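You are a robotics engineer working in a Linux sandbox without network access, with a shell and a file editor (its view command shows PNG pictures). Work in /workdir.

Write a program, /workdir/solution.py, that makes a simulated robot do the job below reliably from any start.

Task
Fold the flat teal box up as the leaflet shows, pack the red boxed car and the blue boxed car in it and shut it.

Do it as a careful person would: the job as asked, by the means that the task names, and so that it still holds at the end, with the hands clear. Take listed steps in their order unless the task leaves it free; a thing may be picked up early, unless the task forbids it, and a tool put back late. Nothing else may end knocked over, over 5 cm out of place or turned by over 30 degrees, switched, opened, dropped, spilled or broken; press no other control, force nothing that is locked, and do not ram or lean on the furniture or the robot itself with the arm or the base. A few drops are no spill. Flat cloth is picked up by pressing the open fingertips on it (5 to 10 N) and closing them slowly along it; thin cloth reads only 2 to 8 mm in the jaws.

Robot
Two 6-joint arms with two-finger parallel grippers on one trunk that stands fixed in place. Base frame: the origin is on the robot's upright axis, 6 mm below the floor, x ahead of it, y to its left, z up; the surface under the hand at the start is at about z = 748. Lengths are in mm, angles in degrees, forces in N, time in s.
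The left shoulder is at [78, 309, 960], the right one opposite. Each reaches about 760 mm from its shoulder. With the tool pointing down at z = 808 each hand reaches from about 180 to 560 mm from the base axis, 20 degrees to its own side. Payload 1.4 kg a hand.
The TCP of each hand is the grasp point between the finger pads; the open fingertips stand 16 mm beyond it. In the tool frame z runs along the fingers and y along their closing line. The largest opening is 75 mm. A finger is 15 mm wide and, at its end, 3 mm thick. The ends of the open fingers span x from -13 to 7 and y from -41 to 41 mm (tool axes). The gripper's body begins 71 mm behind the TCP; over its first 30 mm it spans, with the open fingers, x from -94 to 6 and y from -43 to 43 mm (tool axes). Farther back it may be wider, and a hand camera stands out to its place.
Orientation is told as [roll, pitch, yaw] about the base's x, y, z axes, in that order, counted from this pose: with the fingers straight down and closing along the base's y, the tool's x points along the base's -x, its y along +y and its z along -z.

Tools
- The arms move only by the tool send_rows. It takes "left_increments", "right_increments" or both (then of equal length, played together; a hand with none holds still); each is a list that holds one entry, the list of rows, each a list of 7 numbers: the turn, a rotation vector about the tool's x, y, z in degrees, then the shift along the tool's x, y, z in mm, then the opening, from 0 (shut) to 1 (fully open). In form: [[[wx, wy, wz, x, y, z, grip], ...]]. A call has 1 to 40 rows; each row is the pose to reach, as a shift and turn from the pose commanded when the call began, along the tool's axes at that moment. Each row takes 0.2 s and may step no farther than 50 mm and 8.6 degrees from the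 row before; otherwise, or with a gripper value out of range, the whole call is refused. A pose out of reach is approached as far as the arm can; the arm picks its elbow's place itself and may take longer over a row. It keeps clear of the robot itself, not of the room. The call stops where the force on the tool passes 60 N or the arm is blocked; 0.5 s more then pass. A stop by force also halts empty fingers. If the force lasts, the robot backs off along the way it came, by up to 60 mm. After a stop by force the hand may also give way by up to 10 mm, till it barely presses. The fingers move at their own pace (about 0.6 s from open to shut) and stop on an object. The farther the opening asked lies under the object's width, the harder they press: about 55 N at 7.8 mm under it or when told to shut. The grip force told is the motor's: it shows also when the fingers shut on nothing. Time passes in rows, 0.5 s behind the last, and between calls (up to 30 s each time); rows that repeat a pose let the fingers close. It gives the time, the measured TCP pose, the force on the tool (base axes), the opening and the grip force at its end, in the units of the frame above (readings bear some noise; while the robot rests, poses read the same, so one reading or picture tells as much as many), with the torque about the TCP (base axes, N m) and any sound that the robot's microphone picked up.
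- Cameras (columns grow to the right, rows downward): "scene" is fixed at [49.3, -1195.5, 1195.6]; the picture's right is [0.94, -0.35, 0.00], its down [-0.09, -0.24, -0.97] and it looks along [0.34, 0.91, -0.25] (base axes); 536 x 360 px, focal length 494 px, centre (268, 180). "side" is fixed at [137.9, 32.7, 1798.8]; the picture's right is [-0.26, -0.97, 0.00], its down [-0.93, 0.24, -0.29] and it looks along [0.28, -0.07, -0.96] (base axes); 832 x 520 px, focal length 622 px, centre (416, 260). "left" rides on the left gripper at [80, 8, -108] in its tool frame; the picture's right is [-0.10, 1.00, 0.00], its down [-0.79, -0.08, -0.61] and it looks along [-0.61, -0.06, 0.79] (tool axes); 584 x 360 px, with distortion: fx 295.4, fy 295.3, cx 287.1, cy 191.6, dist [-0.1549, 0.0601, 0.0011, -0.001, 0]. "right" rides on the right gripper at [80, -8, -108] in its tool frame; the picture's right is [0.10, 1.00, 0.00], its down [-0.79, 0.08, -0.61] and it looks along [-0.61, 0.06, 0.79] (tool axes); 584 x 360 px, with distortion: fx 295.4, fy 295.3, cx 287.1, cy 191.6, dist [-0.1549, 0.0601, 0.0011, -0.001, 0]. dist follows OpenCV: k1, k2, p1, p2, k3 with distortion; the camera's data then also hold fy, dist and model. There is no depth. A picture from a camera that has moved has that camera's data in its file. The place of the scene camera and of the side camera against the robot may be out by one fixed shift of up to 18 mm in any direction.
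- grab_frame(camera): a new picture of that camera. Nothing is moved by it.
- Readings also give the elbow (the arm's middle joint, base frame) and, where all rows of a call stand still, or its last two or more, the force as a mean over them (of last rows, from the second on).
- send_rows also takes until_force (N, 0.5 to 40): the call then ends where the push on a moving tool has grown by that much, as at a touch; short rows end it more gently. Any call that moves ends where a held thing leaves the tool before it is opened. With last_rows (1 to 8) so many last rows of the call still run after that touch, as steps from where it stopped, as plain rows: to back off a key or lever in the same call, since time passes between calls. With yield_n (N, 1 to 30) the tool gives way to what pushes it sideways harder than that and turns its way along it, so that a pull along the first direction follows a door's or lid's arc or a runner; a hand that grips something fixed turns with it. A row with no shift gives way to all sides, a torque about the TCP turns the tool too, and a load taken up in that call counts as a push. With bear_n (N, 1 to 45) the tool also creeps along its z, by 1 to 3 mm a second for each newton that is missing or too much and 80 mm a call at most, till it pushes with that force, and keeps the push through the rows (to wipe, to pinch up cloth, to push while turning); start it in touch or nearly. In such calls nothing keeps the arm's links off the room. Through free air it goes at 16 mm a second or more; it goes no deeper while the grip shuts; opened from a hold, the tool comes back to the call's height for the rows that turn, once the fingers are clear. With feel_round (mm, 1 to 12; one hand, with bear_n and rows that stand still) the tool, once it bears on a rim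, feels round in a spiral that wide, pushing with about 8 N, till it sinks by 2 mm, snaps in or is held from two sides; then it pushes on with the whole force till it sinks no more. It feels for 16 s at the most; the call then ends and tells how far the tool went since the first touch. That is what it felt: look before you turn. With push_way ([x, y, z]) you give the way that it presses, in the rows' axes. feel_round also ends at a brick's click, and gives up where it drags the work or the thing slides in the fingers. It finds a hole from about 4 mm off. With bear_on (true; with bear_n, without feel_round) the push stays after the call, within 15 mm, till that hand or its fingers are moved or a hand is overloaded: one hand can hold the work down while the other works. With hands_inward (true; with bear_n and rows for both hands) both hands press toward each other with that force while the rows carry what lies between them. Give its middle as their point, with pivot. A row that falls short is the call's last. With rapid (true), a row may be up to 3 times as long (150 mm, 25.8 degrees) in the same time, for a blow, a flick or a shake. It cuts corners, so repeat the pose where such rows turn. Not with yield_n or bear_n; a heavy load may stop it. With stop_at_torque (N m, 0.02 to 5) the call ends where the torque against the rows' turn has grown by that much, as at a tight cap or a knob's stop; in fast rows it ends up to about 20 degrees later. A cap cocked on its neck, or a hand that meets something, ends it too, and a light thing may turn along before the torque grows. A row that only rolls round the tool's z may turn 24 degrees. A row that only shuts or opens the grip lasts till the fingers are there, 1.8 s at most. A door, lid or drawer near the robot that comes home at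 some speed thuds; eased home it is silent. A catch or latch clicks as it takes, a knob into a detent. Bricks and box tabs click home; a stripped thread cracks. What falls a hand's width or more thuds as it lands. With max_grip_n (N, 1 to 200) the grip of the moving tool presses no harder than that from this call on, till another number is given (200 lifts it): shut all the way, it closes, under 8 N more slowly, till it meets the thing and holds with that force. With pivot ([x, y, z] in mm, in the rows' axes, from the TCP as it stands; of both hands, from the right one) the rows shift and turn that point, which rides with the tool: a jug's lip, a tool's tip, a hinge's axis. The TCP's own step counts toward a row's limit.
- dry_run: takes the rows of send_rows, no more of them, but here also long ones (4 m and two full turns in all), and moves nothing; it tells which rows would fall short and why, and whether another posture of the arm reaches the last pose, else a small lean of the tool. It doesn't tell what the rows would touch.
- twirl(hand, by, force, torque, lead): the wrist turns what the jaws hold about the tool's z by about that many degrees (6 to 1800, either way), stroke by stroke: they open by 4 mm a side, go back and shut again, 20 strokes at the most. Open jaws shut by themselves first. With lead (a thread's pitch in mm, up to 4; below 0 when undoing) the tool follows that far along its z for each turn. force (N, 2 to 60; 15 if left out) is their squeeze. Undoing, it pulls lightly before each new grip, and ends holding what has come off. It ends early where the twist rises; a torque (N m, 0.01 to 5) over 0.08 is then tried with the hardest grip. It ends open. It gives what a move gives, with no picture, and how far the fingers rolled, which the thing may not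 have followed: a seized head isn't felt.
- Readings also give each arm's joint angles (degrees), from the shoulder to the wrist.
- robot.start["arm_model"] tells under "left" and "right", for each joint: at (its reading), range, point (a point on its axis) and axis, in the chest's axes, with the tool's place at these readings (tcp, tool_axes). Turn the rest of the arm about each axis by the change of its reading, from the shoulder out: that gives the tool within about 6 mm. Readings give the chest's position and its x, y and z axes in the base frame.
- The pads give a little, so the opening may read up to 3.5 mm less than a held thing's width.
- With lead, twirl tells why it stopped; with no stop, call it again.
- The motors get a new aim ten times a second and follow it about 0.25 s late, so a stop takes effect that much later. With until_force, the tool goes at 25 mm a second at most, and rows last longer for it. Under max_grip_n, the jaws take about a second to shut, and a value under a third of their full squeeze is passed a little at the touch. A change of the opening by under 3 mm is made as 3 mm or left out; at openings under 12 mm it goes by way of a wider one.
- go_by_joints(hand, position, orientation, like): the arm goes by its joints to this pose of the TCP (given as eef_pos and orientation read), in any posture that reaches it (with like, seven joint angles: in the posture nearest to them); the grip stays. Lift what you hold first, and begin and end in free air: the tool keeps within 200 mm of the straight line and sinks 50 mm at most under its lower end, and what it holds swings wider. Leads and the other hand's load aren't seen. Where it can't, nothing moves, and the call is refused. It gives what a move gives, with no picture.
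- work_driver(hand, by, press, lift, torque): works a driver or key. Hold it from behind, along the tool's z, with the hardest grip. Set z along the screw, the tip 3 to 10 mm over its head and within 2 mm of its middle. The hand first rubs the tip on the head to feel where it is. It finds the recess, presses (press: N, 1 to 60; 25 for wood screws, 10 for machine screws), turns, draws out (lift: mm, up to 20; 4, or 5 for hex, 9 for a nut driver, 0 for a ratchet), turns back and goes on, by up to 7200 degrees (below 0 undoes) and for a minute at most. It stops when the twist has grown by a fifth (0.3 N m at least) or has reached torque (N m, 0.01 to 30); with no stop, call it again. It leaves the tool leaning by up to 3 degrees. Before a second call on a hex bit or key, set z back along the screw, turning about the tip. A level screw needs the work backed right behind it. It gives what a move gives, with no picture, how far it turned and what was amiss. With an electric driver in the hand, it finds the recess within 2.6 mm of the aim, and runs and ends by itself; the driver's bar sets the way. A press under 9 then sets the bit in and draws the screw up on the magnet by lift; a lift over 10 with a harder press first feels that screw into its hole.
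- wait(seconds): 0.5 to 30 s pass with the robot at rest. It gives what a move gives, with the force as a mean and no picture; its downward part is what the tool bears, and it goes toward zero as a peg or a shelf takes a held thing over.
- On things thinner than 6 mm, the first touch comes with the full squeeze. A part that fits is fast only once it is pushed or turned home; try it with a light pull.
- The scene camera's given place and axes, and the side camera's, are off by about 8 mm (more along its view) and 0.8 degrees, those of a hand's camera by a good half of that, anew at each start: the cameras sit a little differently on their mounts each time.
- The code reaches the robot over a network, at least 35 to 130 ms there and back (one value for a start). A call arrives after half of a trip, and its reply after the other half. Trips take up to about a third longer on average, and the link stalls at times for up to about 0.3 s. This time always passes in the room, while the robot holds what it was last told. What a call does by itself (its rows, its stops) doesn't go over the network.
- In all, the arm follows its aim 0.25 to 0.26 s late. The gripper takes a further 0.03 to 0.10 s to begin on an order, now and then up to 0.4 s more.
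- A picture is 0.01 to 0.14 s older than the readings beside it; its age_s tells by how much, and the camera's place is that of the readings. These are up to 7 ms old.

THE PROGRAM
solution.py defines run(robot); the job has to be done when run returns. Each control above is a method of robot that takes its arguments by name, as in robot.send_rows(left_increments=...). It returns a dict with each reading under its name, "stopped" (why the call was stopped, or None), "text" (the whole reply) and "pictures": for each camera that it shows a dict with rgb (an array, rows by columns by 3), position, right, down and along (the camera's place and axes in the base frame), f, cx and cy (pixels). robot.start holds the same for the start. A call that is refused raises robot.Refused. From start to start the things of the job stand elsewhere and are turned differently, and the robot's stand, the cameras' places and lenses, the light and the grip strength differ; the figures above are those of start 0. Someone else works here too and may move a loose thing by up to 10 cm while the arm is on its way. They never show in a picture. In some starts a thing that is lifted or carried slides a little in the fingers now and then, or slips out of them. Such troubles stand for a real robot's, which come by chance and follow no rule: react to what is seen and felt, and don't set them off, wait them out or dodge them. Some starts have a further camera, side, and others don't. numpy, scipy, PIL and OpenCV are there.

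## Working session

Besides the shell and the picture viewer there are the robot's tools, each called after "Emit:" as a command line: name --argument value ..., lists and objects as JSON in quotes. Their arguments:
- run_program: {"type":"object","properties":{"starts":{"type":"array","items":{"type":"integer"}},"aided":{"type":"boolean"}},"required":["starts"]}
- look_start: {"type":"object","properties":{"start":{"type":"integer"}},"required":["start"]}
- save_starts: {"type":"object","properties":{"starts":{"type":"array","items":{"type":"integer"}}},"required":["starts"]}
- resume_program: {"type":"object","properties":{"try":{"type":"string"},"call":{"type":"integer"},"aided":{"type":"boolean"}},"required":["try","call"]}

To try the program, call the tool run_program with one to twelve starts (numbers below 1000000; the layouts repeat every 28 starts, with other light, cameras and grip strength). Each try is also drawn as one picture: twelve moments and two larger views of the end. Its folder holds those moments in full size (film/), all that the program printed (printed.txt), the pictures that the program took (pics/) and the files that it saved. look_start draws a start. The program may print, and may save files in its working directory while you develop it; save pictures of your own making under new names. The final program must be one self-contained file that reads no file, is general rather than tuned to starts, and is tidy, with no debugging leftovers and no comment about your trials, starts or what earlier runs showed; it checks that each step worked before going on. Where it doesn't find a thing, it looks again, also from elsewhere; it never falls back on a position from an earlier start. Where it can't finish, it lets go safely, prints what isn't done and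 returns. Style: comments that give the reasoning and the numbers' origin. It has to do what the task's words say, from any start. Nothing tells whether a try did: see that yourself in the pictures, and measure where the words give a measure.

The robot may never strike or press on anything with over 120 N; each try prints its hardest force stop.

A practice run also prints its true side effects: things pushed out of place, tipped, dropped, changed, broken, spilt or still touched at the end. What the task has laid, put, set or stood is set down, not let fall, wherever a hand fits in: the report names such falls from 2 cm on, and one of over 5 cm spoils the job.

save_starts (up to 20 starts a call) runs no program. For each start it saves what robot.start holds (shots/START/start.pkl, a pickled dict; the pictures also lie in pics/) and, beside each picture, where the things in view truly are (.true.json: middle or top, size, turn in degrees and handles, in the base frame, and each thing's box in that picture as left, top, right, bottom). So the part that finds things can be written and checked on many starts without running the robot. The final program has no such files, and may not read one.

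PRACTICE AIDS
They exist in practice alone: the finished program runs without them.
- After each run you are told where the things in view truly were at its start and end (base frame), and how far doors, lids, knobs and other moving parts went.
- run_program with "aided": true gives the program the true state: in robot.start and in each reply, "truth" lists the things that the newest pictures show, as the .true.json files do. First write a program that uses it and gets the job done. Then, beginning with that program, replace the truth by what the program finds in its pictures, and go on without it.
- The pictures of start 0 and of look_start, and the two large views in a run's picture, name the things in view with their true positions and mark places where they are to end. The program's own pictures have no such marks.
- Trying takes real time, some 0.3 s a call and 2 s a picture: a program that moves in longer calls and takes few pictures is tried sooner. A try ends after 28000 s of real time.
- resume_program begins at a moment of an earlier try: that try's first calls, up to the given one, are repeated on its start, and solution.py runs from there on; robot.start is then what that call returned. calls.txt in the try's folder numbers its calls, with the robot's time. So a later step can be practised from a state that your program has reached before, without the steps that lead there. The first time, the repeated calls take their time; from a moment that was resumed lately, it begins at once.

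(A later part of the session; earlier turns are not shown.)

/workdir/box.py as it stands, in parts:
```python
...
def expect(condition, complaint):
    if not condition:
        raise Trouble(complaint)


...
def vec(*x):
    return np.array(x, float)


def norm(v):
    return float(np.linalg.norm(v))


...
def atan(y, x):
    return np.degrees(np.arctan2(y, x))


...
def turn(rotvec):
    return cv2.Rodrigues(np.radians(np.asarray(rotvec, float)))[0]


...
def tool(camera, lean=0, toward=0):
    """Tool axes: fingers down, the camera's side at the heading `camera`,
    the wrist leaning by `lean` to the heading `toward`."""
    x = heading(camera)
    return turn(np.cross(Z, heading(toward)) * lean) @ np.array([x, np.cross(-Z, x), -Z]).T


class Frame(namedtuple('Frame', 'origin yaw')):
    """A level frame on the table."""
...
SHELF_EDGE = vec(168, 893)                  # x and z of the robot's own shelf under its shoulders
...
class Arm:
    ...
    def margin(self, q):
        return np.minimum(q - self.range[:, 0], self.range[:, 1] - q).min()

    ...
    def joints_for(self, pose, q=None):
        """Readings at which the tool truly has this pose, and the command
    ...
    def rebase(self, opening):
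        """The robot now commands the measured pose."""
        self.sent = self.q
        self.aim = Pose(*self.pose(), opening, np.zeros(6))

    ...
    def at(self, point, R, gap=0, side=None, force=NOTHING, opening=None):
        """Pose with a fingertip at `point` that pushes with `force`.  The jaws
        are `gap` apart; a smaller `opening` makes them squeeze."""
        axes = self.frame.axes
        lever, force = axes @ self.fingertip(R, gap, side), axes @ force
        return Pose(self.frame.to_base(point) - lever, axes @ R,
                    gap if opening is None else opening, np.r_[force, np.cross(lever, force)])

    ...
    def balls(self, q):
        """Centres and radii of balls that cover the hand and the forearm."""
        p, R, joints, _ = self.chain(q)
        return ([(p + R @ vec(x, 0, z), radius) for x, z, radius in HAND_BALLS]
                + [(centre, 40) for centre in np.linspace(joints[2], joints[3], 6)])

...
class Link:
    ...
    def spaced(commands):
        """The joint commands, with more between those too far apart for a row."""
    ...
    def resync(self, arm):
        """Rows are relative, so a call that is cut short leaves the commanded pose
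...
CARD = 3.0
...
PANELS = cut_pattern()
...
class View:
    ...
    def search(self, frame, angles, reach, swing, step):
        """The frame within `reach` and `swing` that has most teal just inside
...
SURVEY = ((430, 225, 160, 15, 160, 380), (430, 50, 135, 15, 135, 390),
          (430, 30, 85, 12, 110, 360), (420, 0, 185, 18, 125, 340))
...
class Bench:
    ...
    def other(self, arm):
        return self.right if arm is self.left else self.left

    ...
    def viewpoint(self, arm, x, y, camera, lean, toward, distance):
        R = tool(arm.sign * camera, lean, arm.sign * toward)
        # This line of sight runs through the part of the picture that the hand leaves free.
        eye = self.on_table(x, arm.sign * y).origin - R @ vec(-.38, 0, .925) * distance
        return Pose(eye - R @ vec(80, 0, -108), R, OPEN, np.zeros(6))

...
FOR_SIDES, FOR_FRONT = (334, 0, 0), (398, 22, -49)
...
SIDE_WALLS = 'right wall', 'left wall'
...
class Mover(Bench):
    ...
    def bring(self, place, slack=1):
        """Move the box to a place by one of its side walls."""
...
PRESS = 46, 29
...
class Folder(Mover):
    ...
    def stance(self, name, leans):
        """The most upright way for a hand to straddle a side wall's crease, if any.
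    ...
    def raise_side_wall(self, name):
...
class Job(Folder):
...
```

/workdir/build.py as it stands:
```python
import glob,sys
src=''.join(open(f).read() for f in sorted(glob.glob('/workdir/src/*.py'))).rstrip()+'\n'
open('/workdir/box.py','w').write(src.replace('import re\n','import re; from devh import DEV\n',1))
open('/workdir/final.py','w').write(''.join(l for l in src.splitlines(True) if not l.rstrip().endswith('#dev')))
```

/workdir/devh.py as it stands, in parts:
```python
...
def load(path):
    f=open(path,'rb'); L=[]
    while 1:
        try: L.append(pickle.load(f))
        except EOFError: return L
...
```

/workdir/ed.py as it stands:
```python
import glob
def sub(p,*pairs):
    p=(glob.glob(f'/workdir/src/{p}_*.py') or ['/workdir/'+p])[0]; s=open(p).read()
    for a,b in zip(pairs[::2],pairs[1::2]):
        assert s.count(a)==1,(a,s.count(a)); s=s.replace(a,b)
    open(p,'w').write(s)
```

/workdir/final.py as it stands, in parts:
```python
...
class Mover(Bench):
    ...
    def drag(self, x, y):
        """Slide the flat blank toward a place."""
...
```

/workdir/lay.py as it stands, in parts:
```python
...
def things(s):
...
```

```bash
cd /workdir && grep -n "def play" -A 30 src/b_arm.py; grep -n "def stance" -A 12 src/i_fold.py; cat > st7.py <<'EOF'
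import pickle,lay
from box import *
class R: pass
for s in list(range(28))+[(0,0,0),(-16,0,5),(-16,0,-5),(0,16,5),(0,-16,-5),(16,0,5)]:
    R.start=pickle.load(open(f'/workdir/shots/{s if type(s) is int else 22}/start.pkl','rb')); j=Job(R)
    j.frame=lay.things(s)[0] if type(s) is int else Frame(vec(334+s[0],s[1],751),s[2])
    for a in j.arms: j.other(a).neighbour=a.balls(a.joints_for(j.viewpoint(a,*SURVEY[0]))[0])
    out=[]
    for n in SIDE_WALLS:
        t=j.stance(n,(0,10) if type(s) is int else (0,10,20)); out.append(t and (t[0].name[0],t[2],round(atan(t[3][1,0],t[3][0,0])),round(np.degrees(np.arccos(-t[3][2,2])))))
    print(s,out,end=' | ')
EOF
python st7.py
```

```text
320:    def play(self, commands, rest=0, grip=None):
321-        """Send joint commands as rows, 40 to a call."""
322-        todo = self.spaced({arm: rows + rows[-1:] * rest for arm, rows in commands.items()})
323-        options, stops = {} if grip is None else {'max_grip_n': grip}, 0
324-        holding = [arm for arm in self.arms if arm.holding]
325-        while any(todo.values()):
326-            self.call('send_rows', **options, **{
327-                arm.name + '_increments': [self.increments(arm, rows[:40])] for arm, rows in todo.items()})
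328-            DEV.log(self, todo)  #dev
329-            stop = re.search('.*commanded pose is now the measured|.*out of reach.*', self.reply['text'])
330-            if not stop:
331-                for arm, rows in todo.items():
332-                    arm.sent, todo[arm] = rows[:40][-1][0], rows[40:]
333-                continue
334-            why, row = stop[0], re.search(r'row (\d+)', stop[0])
335-            for arm in todo if 'out of reach' in why else self.arms:
336-                arm.rebase(arm.aim.opening)
337-            # Go on where a row was missed by next to nothing, or the hands still hold what they held.
338-            harmless = 'short by 0.0 mm' in why or 'held thing' in why and all(arm.holding for arm in holding)
339-            stops += 1
340-            expect(stops < 5 and row and harmless, why)
341-            for arm, rows in todo.items():
342-                self.resync(arm)
343-                todo[arm] = rows[min(int(row[1]), len(rows)) - 1:]
344-            todo = self.spaced(todo)
345-
346-    @staticmethod
347-    def increments(arm, rows):
348-        p0, R0 = arm.chain(arm.sent)[:2]
349-        poses = [(arm.chain(q), np.clip(opening / OPEN, 0, 1)) for q, opening in rows]
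350-        return [np.r_[rotvec(R0.T @ R), R0.T @ (p - p0), grip].tolist() for (p, R, _, _), grip in poses]
50:    def stance(self, name, leans):
51-        """The most upright way for a hand to straddle a side wall's crease, if any.
52-        It may lean toward its camera only: the other way the fingertips don't bite."""
53-        panel, arms = PANELS[name], self.arms if name == 'right wall' else self.arms[::-1]
54-        for lean, along, camera, arm in product(leans, (0, -20, 20, -40, 40), (180, 0), arms):
55-            arm.frame, R = self.frame, tool(camera, lean, camera)
56-            spot = panel.out * (panel.hinge - 25) + U * along + Z * CARD
57-            if arm.can_reach(arm.at(spot + panel.out * 25 + Z * 68, R), elbow=46, *(
58-                    arm.at(spot, turn(panel.axis * tilt) @ R, 65, -panel.out, -Z * force)
59-                    for tilt, force in ((-4, 0), (0, PRESS[0]), (12, PRESS[0]), (38, PRESS[1])))):
60-                return arm, name, along, R
61-
62-    def crease(self, arm, name, along, R, peak, enough, tilt=38):
0 [('r', 0, 180, 0), ('r', 0, 180, 0)] | 1 [('l', 0, 180, 0), ('l', 0, 180, 0)] | 2 [None, None] | 3 [('l', 0, 180, 0), ('l', 40, 180, 10)] | 4 [('r', 0, 180, 0), None] | 5 [('r', 0, 180, 10), ('r', -40, 180, 0)] | 6 [('r', -40, 180, 0), ('r', -20, 180, 10)] | 7 [None, ('l', -20, 180, 0)] | 8 [('l', -40, 180, 10), ('l', -40, 180, 10)] | 9 [('r', -20, 180, 10), ('r', -40, 180, 10)] | 10 [('l', -40, 0, 0), None] | 11 [('l', -40, 180, 10), ('l', -20, 180, 10)] | 12 [None, ('l', 0, 180, 0)] | 13 [('r', 0, 180, 0), None] | 14 [None, None] | 15 [('l', -20, 180, 0), ('l', 0, 180, 0)] | 16 [('r', 40, 180, 0), ('r', 40, 180, 0)] | 17 [('r', 0, 180, 0), ('r', 0, 180, 0)] | 18 [('l', -40, 180, 0), ('l', -20, 180, 0)] | 19 [('l', 20, 180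, 0), ('l', 20, 180, 0)] | 20 [('l', -20, 180, 10), ('l', -20, 180, 10)] | 21 [('l', 0, 180, 0), None] | 22 [('r', 0, 180, 0), ('r', 0, 180, 0)] | 23 [('l', 0, 0, 0), None] | 24 [('r', 0, 180, 0), ('r', 0, 180, 0)] | 25 [('l', 40, 180, 0), ('l', 0, 180, 0)] | 26 [('r', 0, 180, 0), ('r', 0, 180, 0)] | 27 [('l', 0, 180, 0), ('l', 0, 180, 0)] | (0, 0, 0) [('l', 0, 180, 0), ('r', 0, 180, 0)] | (-16, 0, 5) [('r', 0, 180, 0), None] | (-16, 0, -5) [None, ('l', 0, 180, 0)] | (0, 16, 5) [('l', 0, 180, 0), None] | (0, -16, -5) [None, ('r', 0, 180, 0)] | (16, 0, 5) [('r', -20, 180, 0), ('r', -20, 180, 0)] | 
```

```bash
cd /workdir && cat > st8.py <<'EOF'
import pickle,lay,sys
from box import *
class R: pass
R.start=pickle.load(open(f'/workdir/shots/22/start.pkl','rb')); j=Job(R)
def why(arm,poses):
    out=[]
    for pose in poses:
        try: qs=arm.joints_for(pose)
        except Trouble: out.append('X'); continue
        m=min(arm.margin(q)-5 for q in qs); e=min(q[2]-46 for q in qs)
        sh=min(norm(np.maximum(c[::2]-SHELF_EDGE,0))-r-8 for q in qs for c,r in arm.balls(q)); nb=min(norm(c-d)-r-t-50 for q in qs for c,r in arm.balls(q) for d,t in arm.neighbour)
        out.append(''.join(f'{n}{v:.0f}' for n,v in zip('mesn',(m,e,sh,nb)) if v<0) or 'ok')
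    return out
for z in (751,733):
  j.frame=Frame(vec(334,0,z),0)
  for a in j.arms: j.other(a).neighbour=a.balls(a.joints_for(j.viewpoint(a,*SURVEY[0]))[0])
  for yaw in (-5,5):
    print('z',z,'yaw',yaw,'y=',list(range(-60,61,15)))
    for x in (318,334,350,366):
        row=[]
        for y in range(-60,61,15):
            j.frame=Frame(vec(x,y,z),yaw); t=j.stance('left wall',(0,10,20)); row.append('%s%3d/%2d'%(t[0].name[0],t[2],round(np.degrees(np.arccos(-t[3][2,2])))) if t else '   -   ')
        print(x,' '.join(row))
j.frame=Frame(vec(334,16,751),5); panel=PANELS['left wall']
for arm in j.arms:
  for lean,along in product((0,10,20),(-40,0,40)):
    arm.frame,Rr=j.frame,tool(180,lean,180); spot=panel.out*(panel.hinge-25)+U*along+Z*CARD
    print(arm.name,lean,along,why(arm,[arm.at(spot+panel.out*25+Z*68,Rr)]+[arm.at(spot,turn(panel.axis*t)@Rr,g,-panel.out,-Z*f) for t,f,g in((-4,0,65),(0,46,65),(12,46,65),(38,29,65),(38,29,26))]))
EOF
python st8.py
```

```text
z 751 yaw -5 y= [-60, -45, -30, -15, 0, 15, 30, 45, 60]
318 r 20/ 0 r 20/ 0 r 20/ 0 r 20/ 0 l  0/ 0 l  0/ 0 l  0/ 0 l  0/ 0 l  0/ 0
334 r  0/ 0 r  0/ 0 r  0/ 0 r  0/ 0 l-20/ 0 l  0/ 0 l  0/ 0 l  0/ 0 l  0/ 0
350 r  0/ 0 r  0/ 0 r  0/ 0 r 20/10 l-20/ 0 l  0/ 0 l  0/ 0 l  0/ 0 l  0/ 0
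366 r  0/ 0 r  0/ 0 r-20/ 0 r-20/ 0 l-40/ 0 l-20/ 0 l  0/ 0 l  0/ 0 l  0/ 0
z 751 yaw 5 y= [-60, -45, -30, -15, 0, 15, 30, 45, 60]
318 r 20/ 0 r 20/ 0 r 20/ 0 r 20/ 0    -       -    l 20/ 0 l 20/ 0 l 20/ 0
334 r  0/ 0 r  0/ 0 r  0/ 0 r  0/ 0 r  0/ 0    -    l  0/ 0 l  0/ 0 l  0/ 0
350 r  0/ 0 r  0/ 0 r  0/ 0 r  0/ 0 r-20/ 0 l 40/10 l-20/ 0 l  0/ 0 l  0/ 0
366 r  0/ 0 r  0/ 0 r  0/ 0 r-20/ 0 r-40/ 0 r  0/10 l-40/ 0 l  0/ 0 l  0/ 0
z 733 yaw -5 y= [-60, -45, -30, -15, 0, 15, 30, 45, 60]
318 r 20/ 0 r 20/ 0 r 20/ 0 r 20/ 0 l  0/ 0 l  0/ 0 l  0/ 0 l  0/ 0 l  0/ 0
334 r  0/ 0 r  0/ 0 r  0/ 0 r  0/ 0 l  0/ 0 l  0/ 0 l  0/ 0 l  0/ 0 l  0/ 0
350 r  0/ 0 r  0/ 0 r  0/ 0 r  0/ 0 l-20/ 0 l  0/ 0 l  0/ 0 l  0/ 0 l  0/ 0
366 r  0/ 0 r  0/ 0 r  0/ 0 r-20/ 0 l-20/ 0 l  0/ 0 l  0/ 0 l  0/ 0 l  0/ 0
z 733 yaw 5 y= [-60, -45, -30, -15, 0, 15, 30, 45, 60]
318 r 20/ 0 r 20/ 0 r 20/ 0 r 20/ 0 r 20/ 0 l 20/ 0 l 20/ 0 l 20/ 0 l 20/ 0
334 r  0/ 0 r  0/ 0 r  0/ 0 r  0/ 0 r  0/ 0 l  0/ 0 l  0/ 0 l  0/ 0 l  0/ 0
350 r  0/ 0 r  0/ 0 r  0/ 0 r  0/ 0 r-20/ 0 l-20/ 0 l  0/ 0 l  0/ 0 l  0/ 0
366 r  0/ 0 r  0/ 0 r  0/ 0 r-20/ 0 r-40/ 0 r  0/10 l-20/ 0 l  0/ 0 l  0/ 0
left 0 -40 ['ok', 's-3', 's-30', 's-10', 'ok', 'ok']
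left 0 0 ['ok', 'ok', 'ok', 'ok', 'm-1', 'm-3']
left 0 40 ['ok', 'ok', 'ok', 'ok', 'm-7', 'm-12e-7']
left 10 -40 ['ok', 's-25', 's-36', 's-36', 's-17', 's-16']
left 10 0 ['ok', 'ok', 's-36', 's-17', 'ok', 'ok']
left 10 40 ['ok', 'ok', 's-4', 'ok', 'ok', 'ok']
left 20 -40 ['s-8', 's-36', 's-36', 's-36', 's-36', 's-36']
left 20 0 ['ok', 's-4', 's-36', 's-36', 's-4', 'ok']
left 20 40 ['ok', 'ok', 's-36', 's-26', 'ok', 'ok']
right 0 -40 ['ok', 's-3n-9', 's-15', 's-26', 's-28', 's-30']
right 0 0 ['e-2', 'e-9n-8', 'ok', 'ok', 'ok', 'ok']
right 0 40 ['X', 'X', 'X', 'ok', 'ok', 'ok']
right 10 -40 ['ok', 's-25', 's-36', 's-36', 's-36', 's-36']
right 10 0 ['ok', 'n-4', 's-17', 's-27', 's-27', 's-29']
right 10 40 ['ok', 'e-6n-2', 'ok', 'ok', 'ok', 'ok']
right 20 -40 ['s-8', 's-36', 's-36', 's-36', 's-36', 's-36']
right 20 0 ['ok', 's-4', 's-36', 's-36', 's-36', 's-36']
right 20 40 ['ok', 'ok', 's-16', 's-17', 's-17', 's-18']
```

```bash
cd /workdir && python - <<'EOF'
from ed import sub
sub('b','''            why, row = stop[0], re.search(r'row (\\d+)', stop[0])
            for arm in todo if 'out of reach' in why else self.arms:
                arm.rebase(arm.aim.opening)
            # Go on where a row was missed by next to nothing, or the hands still hold what they held.
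            harmless = 'short by 0.0 mm' in why or 'held thing' in why and all(arm.holding for arm in holding)
            stops += 1
            expect(stops < 5 and row and harmless, why)
            for arm, rows in todo.items():
                self.resync(arm)
                todo[arm] = rows[min(int(row[1]), len(rows)) - 1:]
            todo = self.spaced(todo)
''','''            why, row = stop[0], re.search(r'row (\\d+)', stop[0])
            todo = {arm: rows[min(int(row[1]), len(rows)) - 1 if row else 0:] for arm, rows in todo.items()}
            for arm in todo if 'out of reach' in why else self.arms:
                arm.rebase(arm.aim.opening)
                if 'out of reach' in why:   # the command stays close to the row that fell short
                    arm.sent = todo[arm][0][0]
            # Go on where a row was missed by next to nothing, or the hands still hold what they held.
            harmless = 'short by 0.0 mm' in why or 'held thing' in why and all(arm.holding for arm in holding)
            stops += 1
            expect(stops < 5 and row and harmless, why)
            for arm in todo:
                self.resync(arm)
            todo = self.spaced(todo)
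''')
sub('i','''    def stance(self, name, leans):''','''    def stance(self, name, leans=(0, 10, 20)):''',
'''                    arm.at(spot, turn(panel.axis * tilt) @ R, 65, -panel.out, -Z * force)
                    for tilt, force in ((-4, 0), (0, PRESS[0]), (12, PRESS[0]), (38, PRESS[1])))):''',
'''                    arm.at(spot, turn(panel.axis * tilt) @ R, gap, -panel.out, -Z * force)
                    for tilt, gap, force in ((-4, 65, 0), (0, 65, PRESS[0]), (12, 65, PRESS[0]), (38, 26, PRESS[1])))):''',
"self.stance(name, (0, 10, 20))","self.stance(name)")
sub('j','''            self.bring(FOR_SIDES)
            if self.angles[name] < 55:
                self.raise_side_wall(name)
''','''            if self.angles[name] < 55:
                self.bring(FOR_SIDES)
                if not self.stance(name):   # it lies just between the ranges of the two arms
                    self.bring(tuple(FOR_SIDES + 10 * U - 40 * PANELS[name].out))
                self.raise_side_wall(name)
''')
EOF
python build.py; python st7.py; python st8.py | head -20
```

```text
0 [('r', 0, 180, 0), ('r', 0, 180, 0)] | 1 [('l', 0, 180, 0), ('l', 0, 180, 0)] | 2 [None, None] | 3 [('l', 0, 180, 0), ('l', 40, 180, 10)] | 4 [('r', -20, 180, 0), None] | 5 [('r', -20, 180, 10), ('r', -40, 180, 0)] | 6 [('r', -20, 180, 10), ('r', -20, 180, 10)] | 7 [None, ('r', -20, 0, 0)] | 8 [('l', -40, 180, 10), None] | 9 [('r', -40, 180, 10), ('r', -40, 180, 10)] | 10 [None, None] | 11 [('l', -40, 180, 10), None] | 12 [None, ('l', 0, 180, 0)] | 13 [('r', 0, 180, 0), None] | 14 [None, None] | 15 [('l', -20, 180, 0), ('l', -20, 180, 0)] | 16 [('r', 40, 180, 0), ('r', 40, 180, 0)] | 17 [('r', 0, 180, 0), ('r', 0, 180, 0)] | 18 [('l', -40, 180, 0), ('l', -40, 180, 0)] | 19 [('l', 40, 180, 0), ('l', 20, 180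, 0)] | 20 [('l', -20, 180, 10), ('l', -20, 180, 10)] | 21 [('l', 0, 180, 0), None] | 22 [('r', 0, 180, 0), ('r', 0, 180, 0)] | 23 [('l', 0, 0, 0), None] | 24 [('r', 0, 180, 0), ('r', 0, 180, 0)] | 25 [('l', 40, 180, 0), ('l', 0, 180, 0)] | 26 [('r', 0, 180, 0), ('r', 0, 180, 0)] | 27 [('l', 0, 180, 0), ('l', 0, 180, 0)] | (0, 0, 0) [('l', 0, 180, 0), ('r', 0, 180, 0)] | (-16, 0, 5) [None, None] | (-16, 0, -5) [None, None] | (0, 16, 5) [None, None] | (0, -16, -5) [None, None] | (16, 0, 5) [('r', -40, 180, 0), ('r', -20, 180, 0)] | z 751 yaw -5 y= [-60, -45, -30, -15, 0, 15, 30, 45, 60]
318 r 20/ 0 r 20/ 0 r 20/ 0 r 20/ 0    -    l  0/ 0 l  0/ 0 l  0/ 0 l  0/ 0
334 r  0/ 0 r 20/ 0 r 20/ 0    -    l-20/ 0 l  0/ 0 l  0/ 0 l  0/ 0 l  0/ 0
350 r  0/ 0 r  0/ 0 r  0/ 0 l 20/10 l-40/ 0 l-20/ 0 l  0/ 0 l  0/ 0 l  0/ 0
366 r  0/ 0 r  0/ 0 r-20/ 0 r-20/ 0 l  0/10 l-40/ 0 l-20/ 0 l  0/ 0 l  0/ 0
z 751 yaw 5 y= [-60, -45, -30, -15, 0, 15, 30, 45, 60]
318 r 20/ 0 r 20/ 0 r 20/ 0 r 20/ 0    -       -       -    l 20/ 0 l 20/ 0
334 r  0/ 0 r  0/ 0 r  0/ 0 r  0/ 0 r  0/ 0    -    l  0/ 0 l  0/ 0 l  0/ 0
350 r  0/ 0 r  0/ 0 r  0/ 0 r  0/ 0 r-20/ 0    -    l-20/ 0 l  0/ 0 l  0/ 0
366 r  0/ 0 r  0/ 0 r  0/ 0 r-20/ 0 r-40/ 0 r  0/10 l-40/ 0 l-20/ 0 l  0/ 0
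z 733 yaw -5 y= [-60, -45, -30, -15, 0, 15, 30, 45, 60]
318 r 20/ 0 r 20/ 0 r 20/ 0    -    l  0/ 0 l  0/ 0 l  0/ 0 l  0/ 0 l  0/ 0
334 r 20/ 0 r 20/ 0 r 20/ 0    -    l-20/ 0 l  0/ 0 l  0/ 0 l  0/ 0 l  0/ 0
350 r  0/ 0 r  0/ 0 r  0/ 0 r  0/ 0 l-20/ 0 l  0/ 0 l  0/ 0 l  0/ 0 l  0/ 0
366 r  0/ 0 r  0/ 0 r  0/ 0 r-20/ 0 l-40/ 0 l-20/ 0 l  0/ 0 l  0/ 0 l  0/ 0
z 733 yaw 5 y= [-60, -45, -30, -15, 0, 15, 30, 45, 60]
318 r 20/ 0 r 20/ 0 r 20/ 0 r 20/ 0 r 20/ 0    -    l 20/ 0 l 20/ 0 l 20/ 0
334 r  0/ 0 r  0/ 0 r  0/ 0 r  0/ 0 r  0/ 0    -    l  0/ 0 l  0/ 0 l  0/ 0
350 r  0/ 0 r  0/ 0 r  0/ 0 r  0/ 0 r-20/ 0 l 40/10 l-20/ 0 l  0/ 0 l  0/ 0
366 r  0/ 0 r  0/ 0 r  0/ 0 r-20/ 0 r 20/10 l 20/10 l 20/10 l  0/ 0 l  0/ 0
```

```bash
cd /workdir && cat > st9.py <<'EOF'
import pickle,lay,sys
from box import *
class R: pass
R.start=pickle.load(open(f'/workdir/shots/22/start.pkl','rb')); j=Job(R); z=751
j.frame=Frame(vec(334,0,z),0)
for a in j.arms: j.other(a).neighbour=a.balls(a.joints_for(j.viewpoint(a,*SURVEY[0]))[0])
for yaw in (0,10,20,33):
    print('yaw',yaw,'y=',list(range(-80,81,20)))
    for x in (340,360,380,400):
        row=[]
        for y in range(-80,81,20):
            j.frame=Frame(vec(x,y,z),yaw); row.append(''.join(t[0].name[0] if t else '-' for t in (j.stance(n,(0,10)) for n in SIDE_WALLS)))
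        print(x,' '.join(row))
EOF
python st9.py
```

```text
yaw 0 y= [-80, -60, -40, -20, 0, 20, 40, 60, 80]
340 rr rr rr rr -- ll ll ll ll
360 rr rr rr rr -- ll ll ll ll
380 rr rr rr rr -- ll ll ll ll
400 rr rr rr rr -- ll ll ll ll
yaw 10 y= [-80, -60, -40, -20, 0, 20, 40, 60, 80]
340 rr rr rr rr rr r- l- ll ll
360 rr rr rr rr rr r- ll ll ll
380 rr rr rr rr rr l- ll ll ll
400 rr rr rr rr rr l- l- ll ll
yaw 20 y= [-80, -60, -40, -20, 0, 20, 40, 60, 80]
340 rr rr rr rr rr r- l- l- ll
360 rr rr rr rr rr l- l- l- ll
380 rr rr rr rr rr lr l- l- ll
400 rr rr rr rr rr lr l- l- ll
yaw 33 y= [-80, -60, -40, -20, 0, 20, 40, 60, 80]
340 rr rr rr rr rr r- r- l- l-
360 rr rr rr rr rr r- l- l- l-
380 rr rr rr rr rr rr l- l- l-
400 rr rr rr rr rr rr lr l- l-
```

```bash
cd /workdir && python - <<'EOF'
from ed import sub
sub('j','''                self.drag(360, 0)
''','''                self.drag(360, np.copysign(40, self.frame.origin[1]))
''')
EOF
python build.py; awk 'length>120' final.py; python dry2.py 2 10 14 7 8 2>&1 | grep -v "box " | cut -c1-170
```

```text
(no output)
```

Emit:
run_program --starts '[310,313,314,315,316,317,318,319,322,323,327,333]' --aided true

```text
start 310: the program ran to its end; ended at 912 s after 489 calls; force stops 0; side effects: none; picture: runs/111_start310/film.png
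truly, at the start (base frame, mm): flat teal box middle [280.0, 84.0, 733.0], turned -74.0 degrees; boxed car middle [374.0, 375.0, 747.0], turned -167.0 degrees; flat teal box inside top [282.0, 84.0, 735.0], turned -74.0 degrees; boxed car middle [282.0, -123.0, 747.0], turned -169.0 degrees; flat teal box right side middle [307.0, -11.0, 733.0], turned to 0.0 degrees (shut 90.0, open 0.0); flat teal box right front ear middle [218.0, -36.0, 733.0], turned to -0.0 degrees (shut 90.0, open 0.0); flat teal box front wall middle [193.0, 59.0, 733.0], turned to -0.0 degrees (shut 90.0, open 0.0); square mast middle [313.0, 519.0, 813.0], turned -86.0 degrees; flat teal box wall top middle [169.0, 52.0, 733.0], turned to -0.0 degrees (shut 90.0, open 0.0); flat teal box right back ear middle [394.0, 14.0, 733.0], turned to 0.0 degrees (shut 90.0, open 0.0); flat teal box inner wall middle [145.0, 45.0, 733.0], turned to 0.0 degrees (shut 90.0, open 0.0); flat teal box back wall middle [368.0, 109.0, 733.0], turned to -0.0 degrees (shut 90.0, open 0.0); flat teal box left back ear middle [340.0, 203.0, 733.0], turned to 0.0 degrees (shut 90.0, open 0.0); flat teal box left side middle [253.0, 178.0, 733.0], turned to 0.0 degrees (shut 90.0, open 0.0); flat teal box left front ear middle [164.0, 153.0, 733.0], turned to -0.0 degrees (shut 90.0, open 0.0); flat teal box left lid wing middle [428.0, 218.0, 733.0], turned to 0.0 degrees (shut 90.0, open 0.0)
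truly, at the end (base frame, mm): flat teal box middle [340.0, 35.0, 733.0], turned -154.0 degrees; boxed car middle [371.0, 46.0, 750.0], turned 116.0 degrees; flat teal box inside top [341.0, 34.0, 735.0], turned -154.0 degrees; boxed car middle [315.0, 18.0, 750.0], turned -64.0 degrees; intake manifold middle [395.0, -277.0, 744.0], turned -86.0 degrees; finned valve cover middle [396.0, -357.0, 741.0], turned -86.0 degrees; flat teal box wall top middle [312.0, 95.0, 777.0], turned to 81.4 degrees (shut 90.0, open 0.0); flat teal box left front ear middle [356.0, 116.0, 755.0], turned to 89.5 degrees (shut 90.0, open 0.0); flat teal box front wall middle [310.0, 98.0, 755.0], turned to 89.4 degrees (shut 90.0, open 0.0); flat teal box inner wall middle [313.0, 91.0, 756.0], turned to 97.6 degrees (shut 90.0, open 0.0); flat teal box lid flap middle [315.0, 87.0, 756.0], turned to 85.2 degrees (shut 90.0, open 0.0); flat teal box right front ear middle [267.0, 73.0, 755.0], turned to 89.5 degrees (shut 90.0, open 0.0); square mast middle [313.0, 519.0, 813.0], turned -86.0 degrees; flat teal box right back ear middle [322.0, -47.0, 755.0], turned to 89.3 degrees (shut 90.0, open 0.0); flat teal box left side middle [409.0, 69.0, 755.0], turned to 89.6 degrees (shut 90.0, open 0.0); flat teal box left lid wing middle [407.0, 62.0, 759.0], turned to 91.9 degrees (shut 90.0, open 0.0)
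truly, parts that move: flat teal box right side turns from 90 (shut) to 0 (open) degrees: 0 at the start, 0 to 134.1 on the way, 89.6 at the end; flat teal box right front ear turns from 90 (shut) to 0 (open) degrees: -0 at the start, -0.1 to 148.3 on the way, 89.5 at the end; flat teal box front wall turns from 90 (shut) to 0 (open) degrees: -0 at the start, -0 to 90.7 on the way, 89.4 at the end; flat teal box wall top turns from 90 (shut) to 0 (open) degrees: -0 at the start, -0 to 84.2 on the way, 81.4 at the end; flat teal box right back ear turns from 90 (shut) to 0 (open) degrees: 0 at the start, -0.1 to 172 on the way, 89.3 at the end; flat teal box inner wall turns from 90 (shut) to 0 (open) degrees: 0 at the start, 0 to 121.7 on the way, 97.6 at the end; flat teal box back wall turns from 90 (shut) to 0 (open) degrees: -0 at the start, -1.1 to 90.6 on the way, 87.2 at the end; flat teal box left back ear turns from 90 (shut) to 0 (open) degrees: 0 at the start, -40.2 to 172 on the way, 91.8 at the end

start 313: the program ran to its end; ended at 859 s after 453 calls; force stops 0; side effects: none; picture: runs/111_start313/film.png
truly, at the start (base frame, mm): flat teal box middle [419.0, -65.0, 744.0], turned -105.0 degrees; boxed car middle [456.0, 181.0, 756.0], turned -36.0 degrees; flat teal box inside top [420.0, -66.0, 746.0], turned -105.0 degrees; boxed car middle [394.0, -236.0, 756.0], turned -73.0 degrees; flat teal box right side middle [394.0, -160.0, 744.0], turned to 0.0 degrees (shut 90.0, open 0.0); flat teal box left front ear middle [354.0, 53.0, 744.0], turned to -0.0 degrees (shut 90.0, open 0.0); flat teal box inner wall middle [283.0, -30.0, 744.0], turned to 0.0 degrees (shut 90.0, open 0.0); flat teal box wall top middle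 [307.0, -36.0, 744.0], turned to -0.0 degrees (shut 90.0, open 0.0); flat teal box right front ear middle [304.0, -137.0, 744.0], turned to -0.0 degrees (shut 90.0, open 0.0); flat teal box front wall middle [331.0, -42.0, 744.0], turned to -0.0 degrees (shut 90.0, open 0.0); flat teal box right back ear middle [481.0, -183.0, 744.0], turned to 0.0 degrees (shut 90.0, open 0.0); flat teal box left side middle [444.0, 30.0, 744.0], turned to 0.0 degrees (shut 90.0, open 0.0); crank pulley middle [377.0, -402.0, 751.0], turned -88.0 degrees; flat teal box back wall middle [507.0, -88.0, 744.0], turned to -0.0 degrees (shut 90.0, open 0.0); intake manifold middle [487.0, -399.0, 755.0], turned -88.0 degrees; flat teal box right lid wing middle [570.0, -196.0, 744.0], turned to 0.0 degrees (shut 90.0, open 0.0)
truly, at the end (base frame, mm): flat teal box middle [330.0, 32.0, 744.0], turned -155.0 degrees; boxed car middle [359.0, 40.0, 759.0], turned -65.0 degrees; flat teal box inside top [330.0, 30.0, 746.0], turned -155.0 degrees; boxed car middle [304.0, 17.0, 759.0], turned 115.0 degrees; battery cover middle [303.0, 356.0, 756.0], turned -88.0 degrees; square mast middle [442.0, 400.0, 828.0], turned -88.0 degrees; flat teal box wall top middle [301.0, 92.0, 788.0], turned to 84.0 degrees (shut 90.0, open 0.0); flat teal box left front ear middle [346.0, 113.0, 766.0], turned to 89.5 degrees (shut 90.0, open 0.0); flat teal box front wall middle [300.0, 95.0, 766.0], turned to 89.3 degrees (shut 90.0, open 0.0); crank pulley middle [377.0, -402.0, 751.0], turned -88.0 degrees; flat teal box inner wall middle [303.0, 88.0, 767.0], turned to 95.0 degrees (shut 90.0, open 0.0); flat teal box lid flap middle [305.0, 84.0, 764.0], turned to 83.9 degrees (shut 90.0, open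 0.0); block battery middle [300.0, 436.0, 753.0], turned -88.0 degrees; flat teal box right front ear middle [257.0, 70.0, 766.0], turned to 89.5 degrees (shut 90.0, open 0.0); flat teal box left side middle [399.0, 65.0, 766.0], turned to 89.7 degrees (shut 90.0, open 0.0); flat teal box right back ear middle [310.0, -50.0, 766.0], turned to 89.8 degrees (shut 90.0, open 0.0)
truly, parts that move: flat teal box right side turns from 90 (shut) to 0 (open) degrees: 0 at the start, 0 to 133 on the way, 89.7 at the end; flat teal box left front ear turns from 90 (shut) to 0 (open) degrees: -0 at the start, -75.1 to 146.4 on the way, 89.5 at the end; flat teal box inner wall turns from 90 (shut) to 0 (open) degrees: 0 at the start, 0 to 119.5 on the way, 95 at the end; flat teal box wall top turns from 90 (shut) to 0 (open) degrees: -0 at the start, -0 to 95.8 on the way, 84 at the end; flat teal box right front ear turns from 90 (shut) to 0 (open) degrees: -0 at the start, -0 to 146.3 on the way, 89.5 at the end; flat teal box front wall turns from 90 (shut) to 0 (open) degrees: -0 at the start, -0 to 90.7 on the way, 89.3 at the end; flat teal box right back ear turns from 90 (shut) to 0 (open) degrees: 0 at the start, -0.4 to 172 on the way, 89.8 at the end; flat teal box left side turns from 90 (shut) to 0 (open) degrees: 0 at the start, 0 to 159.8 on the way, 89.7 at the end

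start 314: the program ran to its end; ended at 467 s after 301 calls; force stops 0; side effects: none; picture: runs/111_start314/film.png
truly, at the start (base frame, mm): flat teal box middle [438.0, -33.0, 737.0], turned -83.0 degrees; boxed car middle [379.0, 178.0, 750.0], turned -63.0 degrees; flat teal box inside top [440.0, -33.0, 738.0], turned -83.0 degrees; boxed car middle [303.0, -311.0, 751.0], turned -69.0 degrees; flat teal box right front ear middle [358.0, -142.0, 737.0], turned to -0.0 degrees (shut 90.0, open 0.0); block battery middle [338.0, 425.0, 745.0], turned -97.0 degrees; knurled top nut middle [337.0, 501.0, 746.0], turned 173.0 degrees; battery cover middle [329.0, 346.0, 747.0], turned -97.0 degrees; square mast middle [473.0, 370.0, 815.0], turned -97.0 degrees; flat teal box right side middle [450.0, -131.0, 737.0], turned to 0.0 degrees (shut 90.0, open 0.0); flat teal box inner wall middle [299.0, -50.0, 737.0], turned to 0.0 degrees (shut 90.0, open 0.0); white lamp pod middle [344.0, 591.0, 747.0], turned -97.0 degrees; flat teal box wall top middle [323.0, -47.0, 737.0], turned to -0.0 degrees (shut 90.0, open 0.0); flat teal box front wall middle [348.0, -44.0, 737.0], turned to -0.0 degrees (shut 90.0, open 0.0); crank pulley middle [293.0, -415.0, 744.0], turned -97.0 degrees; intake manifold middle [402.0, -427.0, 746.0], turned -97.0 degrees
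truly, at the end (base frame, mm): flat teal box middle [316.0, 4.0, 737.0], turned -89.0 degrees; boxed car middle [477.0, 216.0, 750.0], turned 1.0 degrees; flat teal box inside top [318.0, 4.0, 738.0], turned -89.0 degrees; boxed car middle [234.0, -244.0, 750.0], turned 90.0 degrees; battery cover middle [329.0, 346.0, 747.0], turned -97.0 degrees; square mast middle [473.0, 370.0, 815.0], turned -97.0 degrees; crank pulley middle [293.0, -415.0, 744.0], turned -97.0 degrees; block battery middle [338.0, 425.0, 745.0], turned -97.0 degrees; flat teal box left front ear middle [228.0, 97.0, 757.0], turned to -36.7 degrees (shut 90.0, open 0.0); flat teal box left side middle [315.0, 82.0, 758.0], turned to 87.5 degrees (shut 90.0, open 0.0); flat teal box right side middle [317.0, -81.0, 756.0], turned to 65.8 degrees (shut 90.0, open 0.0); flat teal box left back ear middle [400.0, 97.0, 757.0], turned to -36.8 degrees (shut 90.0, open 0.0); flat teal box right front ear middle [224.0, -82.0, 756.0], turned to -0.0 degrees (shut 90.0, open 0.0); intake manifold middle [402.0, -427.0, 746.0], turned -97.0 degrees; flat teal box right back ear middle [407.0, -80.0, 756.0], turned to -0.0 degrees (shut 90.0, open 0.0); carburetor middle [279.0, -494.0, 747.0], turned -97.0 degrees
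truly, parts that move: flat teal box right front ear turns from 90 (shut) to 0 (open) degrees: -0 at the start, -0 to -0 on the way, -0 at the end; flat teal box right side turns from 90 (shut) to 0 (open) degrees: 0 at the start, 0 to 133.3 on the way, 65.8 at the end; flat teal box inner wall turns from 90 (shut) to 0 (open) degrees: 0 at the start, 0 to 0 on the way, -0 at the end; flat teal box wall top turns from 90 (shut) to 0 (open) degrees: -0 at the start, -0 to -0 on the way, -0 at the end; flat teal box front wall turns from 90 (shut) to 0 (open) degrees: -0 at the start, -0 to 0.1 on the way, 0.1 at the end; flat teal box left front ear turns from 90 (shut) to 0 (open) degrees: -0 at the start, -73.7 to 0.1 on the way, -36.7 at the end; flat teal box left side turns from 90 (shut) to 0 (open) degrees: 0 at the start, 0 to 159.7 on the way, 87.5 at the end; flat teal box left back ear turns from 90 (shut) to 0 (open) degrees: 0 at the start, -73.6 to 0.3 on the way, -36.8 at the end
FAILED 3

start 315: the program ran to its end; ended at 868 s after 462 calls; force stops 0; side effects: none; picture: runs/111_start315/film.png
truly, at the start (base frame, mm): flat teal box middle [393.0, -36.0, 733.0], turned -126.0 degrees; boxed car middle [394.0, 193.0, 745.0], turned 61.0 degrees; flat teal box inside top [395.0, -37.0, 734.0], turned -126.0 degrees; boxed car middle [303.0, -206.0, 745.0], turned 164.0 degrees; flat teal box wall top middle [300.0, 32.0, 733.0], turned to -0.0 degrees (shut 90.0, open 0.0); flat teal box inner wall middle [280.0, 46.0, 733.0], turned to 0.0 degrees (shut 90.0, open 0.0); flat teal box front wall middle [320.0, 17.0, 733.0], turned to -0.0 degrees (shut 90.0, open 0.0); flat teal box left front ear middle [376.0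, 98.0, 733.0], turned to -0.0 degrees (shut 90.0, open 0.0); flat teal box left side middle [451.0, 43.0, 733.0], turned to 0.0 degrees (shut 90.0, open 0.0); flat teal box right front ear middle [261.0, -61.0, 733.0], turned to -0.0 degrees (shut 90.0, open 0.0); flat teal box right side middle [335.0, -116.0, 733.0], turned to 0.0 degrees (shut 90.0, open 0.0); flat teal box left back ear middle [524.0, -10.0, 733.0], turned to 0.0 degrees (shut 90.0, open 0.0); flat teal box back wall middle [467.0, -90.0, 733.0], turned to -0.0 degrees (shut 90.0, open 0.0); flat teal box right back ear middle [408.0, -168.0, 733.0], turned to 0.0 degrees (shut 90.0, open 0.0); flat teal box right lid wing middle [486.0, -213.0, 733.0], turned to 0.0 degrees (shut 90.0, open 0.0); battery cover middle [341.0, 369.0, 745.0], turned -96.0 degrees
truly, at the end (base frame, mm): flat teal box middle [327.0, 37.0, 733.0], turned -155.0 degrees; boxed car middle [357.0, 45.0, 748.0], turned -65.0 degrees; flat teal box inside top [327.0, 35.0, 734.0], turned -155.0 degrees; boxed car middle [301.0, 20.0, 748.0], turned -65.0 degrees; battery cover middle [341.0, 369.0, 745.0], turned -96.0 degrees; flat teal box wall top middle [299.0, 97.0, 776.0], turned to 82.5 degrees (shut 90.0, open 0.0); crank pulley middle [317.0, -392.0, 740.0], turned -96.0 degrees; flat teal box left front ear middle [344.0, 118.0, 755.0], turned to 89.5 degrees (shut 90.0, open 0.0); flat teal box front wall middle [297.0, 100.0, 754.0], turned to 89.4 degrees (shut 90.0, open 0.0); square mast middle [484.0, 395.0, 824.0], turned -96.0 degrees; flat teal box inner wall middle [300.0, 93.0, 755.0], turned to 96.4 degrees (shut 90.0, open 0.0); flat teal box lid flap middle [302.0, 89.0, 757.0], turned to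 86.1 degrees (shut 90.0, open 0.0); intake manifold middle [426.0, -403.0, 743.0], turned -96.0 degrees; flat teal box right front ear middle [254.0, 75.0, 755.0], turned to 89.5 degrees (shut 90.0, open 0.0); block battery middle [349.0, 448.0, 741.0], turned -96.0 degrees; flat teal box left side middle [396.0, 70.0, 754.0], turned to 89.2 degrees (shut 90.0, open 0.0)
truly, parts that move: flat teal box wall top turns from 90 (shut) to 0 (open) degrees: -0 at the start, -0 to 85 on the way, 82.5 at the end; flat teal box inner wall turns from 90 (shut) to 0 (open) degrees: 0 at the start, 0 to 119.7 on the way, 96.4 at the end; flat teal box front wall turns from 90 (shut) to 0 (open) degrees: -0 at the start, -0 to 90.7 on the way, 89.4 at the end; flat teal box left front ear turns from 90 (shut) to 0 (open) degrees: -0 at the start, -69 to 140.4 on the way, 89.5 at the end; flat teal box left side turns from 90 (shut) to 0 (open) degrees: 0 at the start, 0 to 158.6 on the way, 89.2 at the end; flat teal box right front ear turns from 90 (shut) to 0 (open) degrees: -0 at the start, -0 to 147.4 on the way, 89.5 at the end; flat teal box right side turns from 90 (shut) to 0 (open) degrees: 0 at the start, 0 to 129.4 on the way, 89.2 at the end; flat teal box left back ear turns from 90 (shut) to 0 (open) degrees: 0 at the start, -68.9 to 172 on the way, 89.6 at the end

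start 316: the program ran to its end; ended at 1199 s after 677 calls; force stops 0; side effects: none; picture: runs/111_start316/film.png
truly, at the start (base frame, mm): flat teal box middle [438.0, 54.0, 739.0], turned -74.0 degrees; boxed car middle [377.0, 239.0, 753.0], turned 134.0 degrees; flat teal box inside top [440.0, 55.0, 741.0], turned -74.0 degrees; boxed car middle [518.0, -223.0, 753.0], turned -34.0 degrees; carburetor middle [352.0, -401.0, 750.0], turned -95.0 degrees; flat teal box left front ear middle [322.0, 123.0, 739.0], turned to -0.0 degrees (shut 90.0, open 0.0); flat teal box left side middle [411.0, 148.0, 739.0], turned to 0.0 degrees (shut 90.0, open 0.0); crank pulley middle [364.0, -321.0, 747.0], turned -95.0 degrees; flat teal box wall top middle [327.0, 22.0, 739.0], turned to -0.0 degrees (shut 90.0, open 0.0); flat teal box front wall middle [351.0, 29.0, 739.0], turned to -0.0 degrees (shut 90.0, open 0.0); flat teal box inner wall middle [304.0, 15.0, 739.0], turned to 0.0 degrees (shut 90.0, open 0.0); finned valve cover middle [462.0, -410.0, 747.0], turned -95.0 degrees; flat teal box left back ear middle [498.0, 173.0, 739.0], turned to 0.0 degrees (shut 90.0, open 0.0); intake manifold middle [473.0, -330.0, 750.0], turned -95.0 degrees; flat teal box right front ear middle [376.0, -66.0, 739.0], turned to -0.0 degrees (shut 90.0, open 0.0); flat teal box back wall middle [526.0, 79.0, 739.0], turned to -0.0 degrees (shut 90.0, open 0.0)
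truly, at the end (base frame, mm): flat teal box middle [321.0, 37.0, 739.0], turned -158.0 degrees; boxed car middle [350.0, 43.0, 756.0], turned 112.0 degrees; flat teal box inside top [321.0, 35.0, 741.0], turned -158.0 degrees; boxed car middle [291.0, 19.0, 756.0], turned 112.0 degrees; crank pulley middle [364.0, -321.0, 747.0], turned -95.0 degrees; flat teal box wall top middle [296.0, 98.0, 783.0], turned to 84.0 degrees (shut 90.0, open 0.0); flat teal box left front ear middle [342.0, 117.0, 761.0], turned to 89.5 degrees (shut 90.0, open 0.0); carburetor middle [352.0, -401.0, 750.0], turned -95.0 degrees; flat teal box front wall middle [295.0, 101.0, 761.0], turned to 89.3 degrees (shut 90.0, open 0.0); flat teal box inner wall middle [297.0, 95.0, 762.0], turned to 95.0 degrees (shut 90.0, open 0.0); flat teal box lid flap middle [299.0, 90.0, 759.0], turned to 83.9 degrees (shut 90.0, open 0.0); flat teal box right front ear middle [250.0, 80.0, 761.0], turned to 89.5 degrees (shut 90.0, open 0.0); battery cover middle [375.0, 440.0, 750.0], turned -95.0 degrees; intake manifold middle [473.0, -330.0, 750.0], turned -95.0 degrees; flat teal box left side middle [392.0, 66.0, 761.0], turned to 89.8 degrees (shut 90.0, open 0.0); flat teal box left lid wing middle [390.0, 59.0, 763.0], turned to 89.5 degrees (shut 90.0, open 0.0)
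truly, parts that move: flat teal box left front ear turns from 90 (shut) to 0 (open) degrees: -0 at the start, -75.2 to 121.1 on the way, 89.5 at the end; flat teal box left side turns from 90 (shut) to 0 (open) degrees: 0 at the start, 0 to 159.8 on the way, 89.8 at the end; flat teal box wall top turns from 90 (shut) to 0 (open) degrees: -0 at the start, -0 to 98.2 on the way, 84 at the end; flat teal box front wall turns from 90 (shut) to 0 (open) degrees: -0 at the start, -0 to 90.7 on the way, 89.3 at the end; flat teal box inner wall turns from 90 (shut) to 0 (open) degrees: 0 at the start, 0 to 117 on the way, 95 at the end; flat teal box left back ear turns from 90 (shut) to 0 (open) degrees: 0 at the start, -75.1 to 171.9 on the way, 89.4 at the end; flat teal box right front ear turns from 90 (shut) to 0 (open) degrees: -0 at the start, -0 to 148.6 on the way, 89.5 at the end; flat teal box back wall turns from 90 (shut) to 0 (open) degrees: -0 at the start, -1.8 to 90.6 on the way, 87.3 at the end

start 317: the program ran to its end; ended at 938 s after 536 calls; force stops 0; side effects: none; picture: runs/111_start317/film.png
truly, at the start (base frame, mm): flat teal box middle [420.0, 21.0, 739.0], turned -75.0 degrees; boxed car middle [446.0, 237.0, 752.0], turned 170.0 degrees; flat teal box inside top [421.0, 22.0, 741.0], turned -75.0 degrees; boxed car middle [377.0, -180.0, 752.0], turned 25.0 degrees; flat teal box left side middle [394.0, 116.0, 739.0], turned to 0.0 degrees (shut 90.0, open 0.0); flat teal box left front ear middle [305.0, 92.0, 739.0], turned to -0.0 degrees (shut 90.0, open 0.0); flat teal box right front ear middle [356.0, -97.0, 739.0], turned to -0.0 degrees (shut 90.0, open 0.0); flat teal box left back ear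 middle [482.0, 139.0, 739.0], turned to 0.0 degrees (shut 90.0, open 0.0); flat teal box inner wall middle [284.0, -15.0, 739.0], turned to 0.0 degrees (shut 90.0, open 0.0); flat teal box wall top middle [308.0, -9.0, 739.0], turned to -0.0 degrees (shut 90.0, open 0.0); flat teal box front wall middle [332.0, -2.0, 739.0], turned to -0.0 degrees (shut 90.0, open 0.0); flat teal box right side middle [445.0, -74.0, 739.0], turned to 0.0 degrees (shut 90.0, open 0.0); square mast middle [419.0, 442.0, 830.0], turned -87.0 degrees; battery cover middle [281.0, 394.0, 752.0], turned -87.0 degrees; flat teal box back wall middle [508.0, 45.0, 739.0], turned to -0.0 degrees (shut 90.0, open 0.0); flat teal box left lid wing middle [570.0, 153.0, 739.0], turned to 0.0 degrees (shut 90.0, open 0.0)
truly, at the end (base frame, mm): flat teal box middle [349.0, 35.0, 739.0], turned -158.0 degrees; boxed car middle [379.0, 44.0, 755.0], turned 112.0 degrees; flat teal box inside top [350.0, 33.0, 741.0], turned -158.0 degrees; boxed car middle [322.0, 21.0, 755.0], turned 111.0 degrees; crank pulley middle [377.0, -362.0, 747.0], turned -87.0 degrees; square mast middle [419.0, 442.0, 830.0], turned -87.0 degrees; flat teal box wall top middle [325.0, 96.0, 783.0], turned to 79.9 degrees (shut 90.0, open 0.0); battery cover middle [281.0, 394.0, 752.0], turned -87.0 degrees; flat teal box left front ear middle [371.0, 114.0, 761.0], turned to 89.5 degrees (shut 90.0, open 0.0); flat teal box front wall middle [324.0, 99.0, 761.0], turned to 89.4 degrees (shut 90.0, open 0.0); flat teal box inner wall middle [326.0, 93.0, 762.0], turned to 99.0 degrees (shut 90.0, open 0.0); flat teal box lid flap middle [328.0, 88.0, 759.0], turned to 84.0 degrees (shut 90.0, open 0.0); carburetor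 middle [377.0, -442.0, 751.0], turned -87.0 degrees; intake manifold middle [487.0, -355.0, 750.0], turned -87.0 degrees; flat teal box left side middle [421.0, 63.0, 761.0], turned to 89.7 degrees (shut 90.0, open 0.0); flat teal box left lid wing middle [418.0, 57.0, 763.0], turned to 90.9 degrees (shut 90.0, open 0.0)
truly, parts that move: flat teal box left side turns from 90 (shut) to 0 (open) degrees: 0 at the start, 0 to 149.2 on the way, 89.7 at the end; flat teal box left front ear turns from 90 (shut) to 0 (open) degrees: -0 at the start, -37.2 to 148.5 on the way, 89.5 at the end; flat teal box right front ear turns from 90 (shut) to 0 (open) degrees: -0 at the start, -0 to 145.3 on the way, 89.5 at the end; flat teal box left back ear turns from 90 (shut) to 0 (open) degrees: 0 at the start, -37.2 to 172 on the way, 89.6 at the end; flat teal box inner wall turns from 90 (shut) to 0 (open) degrees: 0 at the start, 0 to 122.2 on the way, 99 at the end; flat teal box wall top turns from 90 (shut) to 0 (open) degrees: -0 at the start, -0 to 98.7 on the way, 79.9 at the end; flat teal box front wall turns from 90 (shut) to 0 (open) degrees: -0 at the start, -0 to 90.7 on the way, 89.4 at the end; flat teal box right side turns from 90 (shut) to 0 (open) degrees: 0 at the start, 0 to 127.6 on the way, 89.7 at the end

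start 318: the program ran to its end; ended at 895 s after 491 calls; force stops 0; side effects: none; picture: runs/111_start318/film.png
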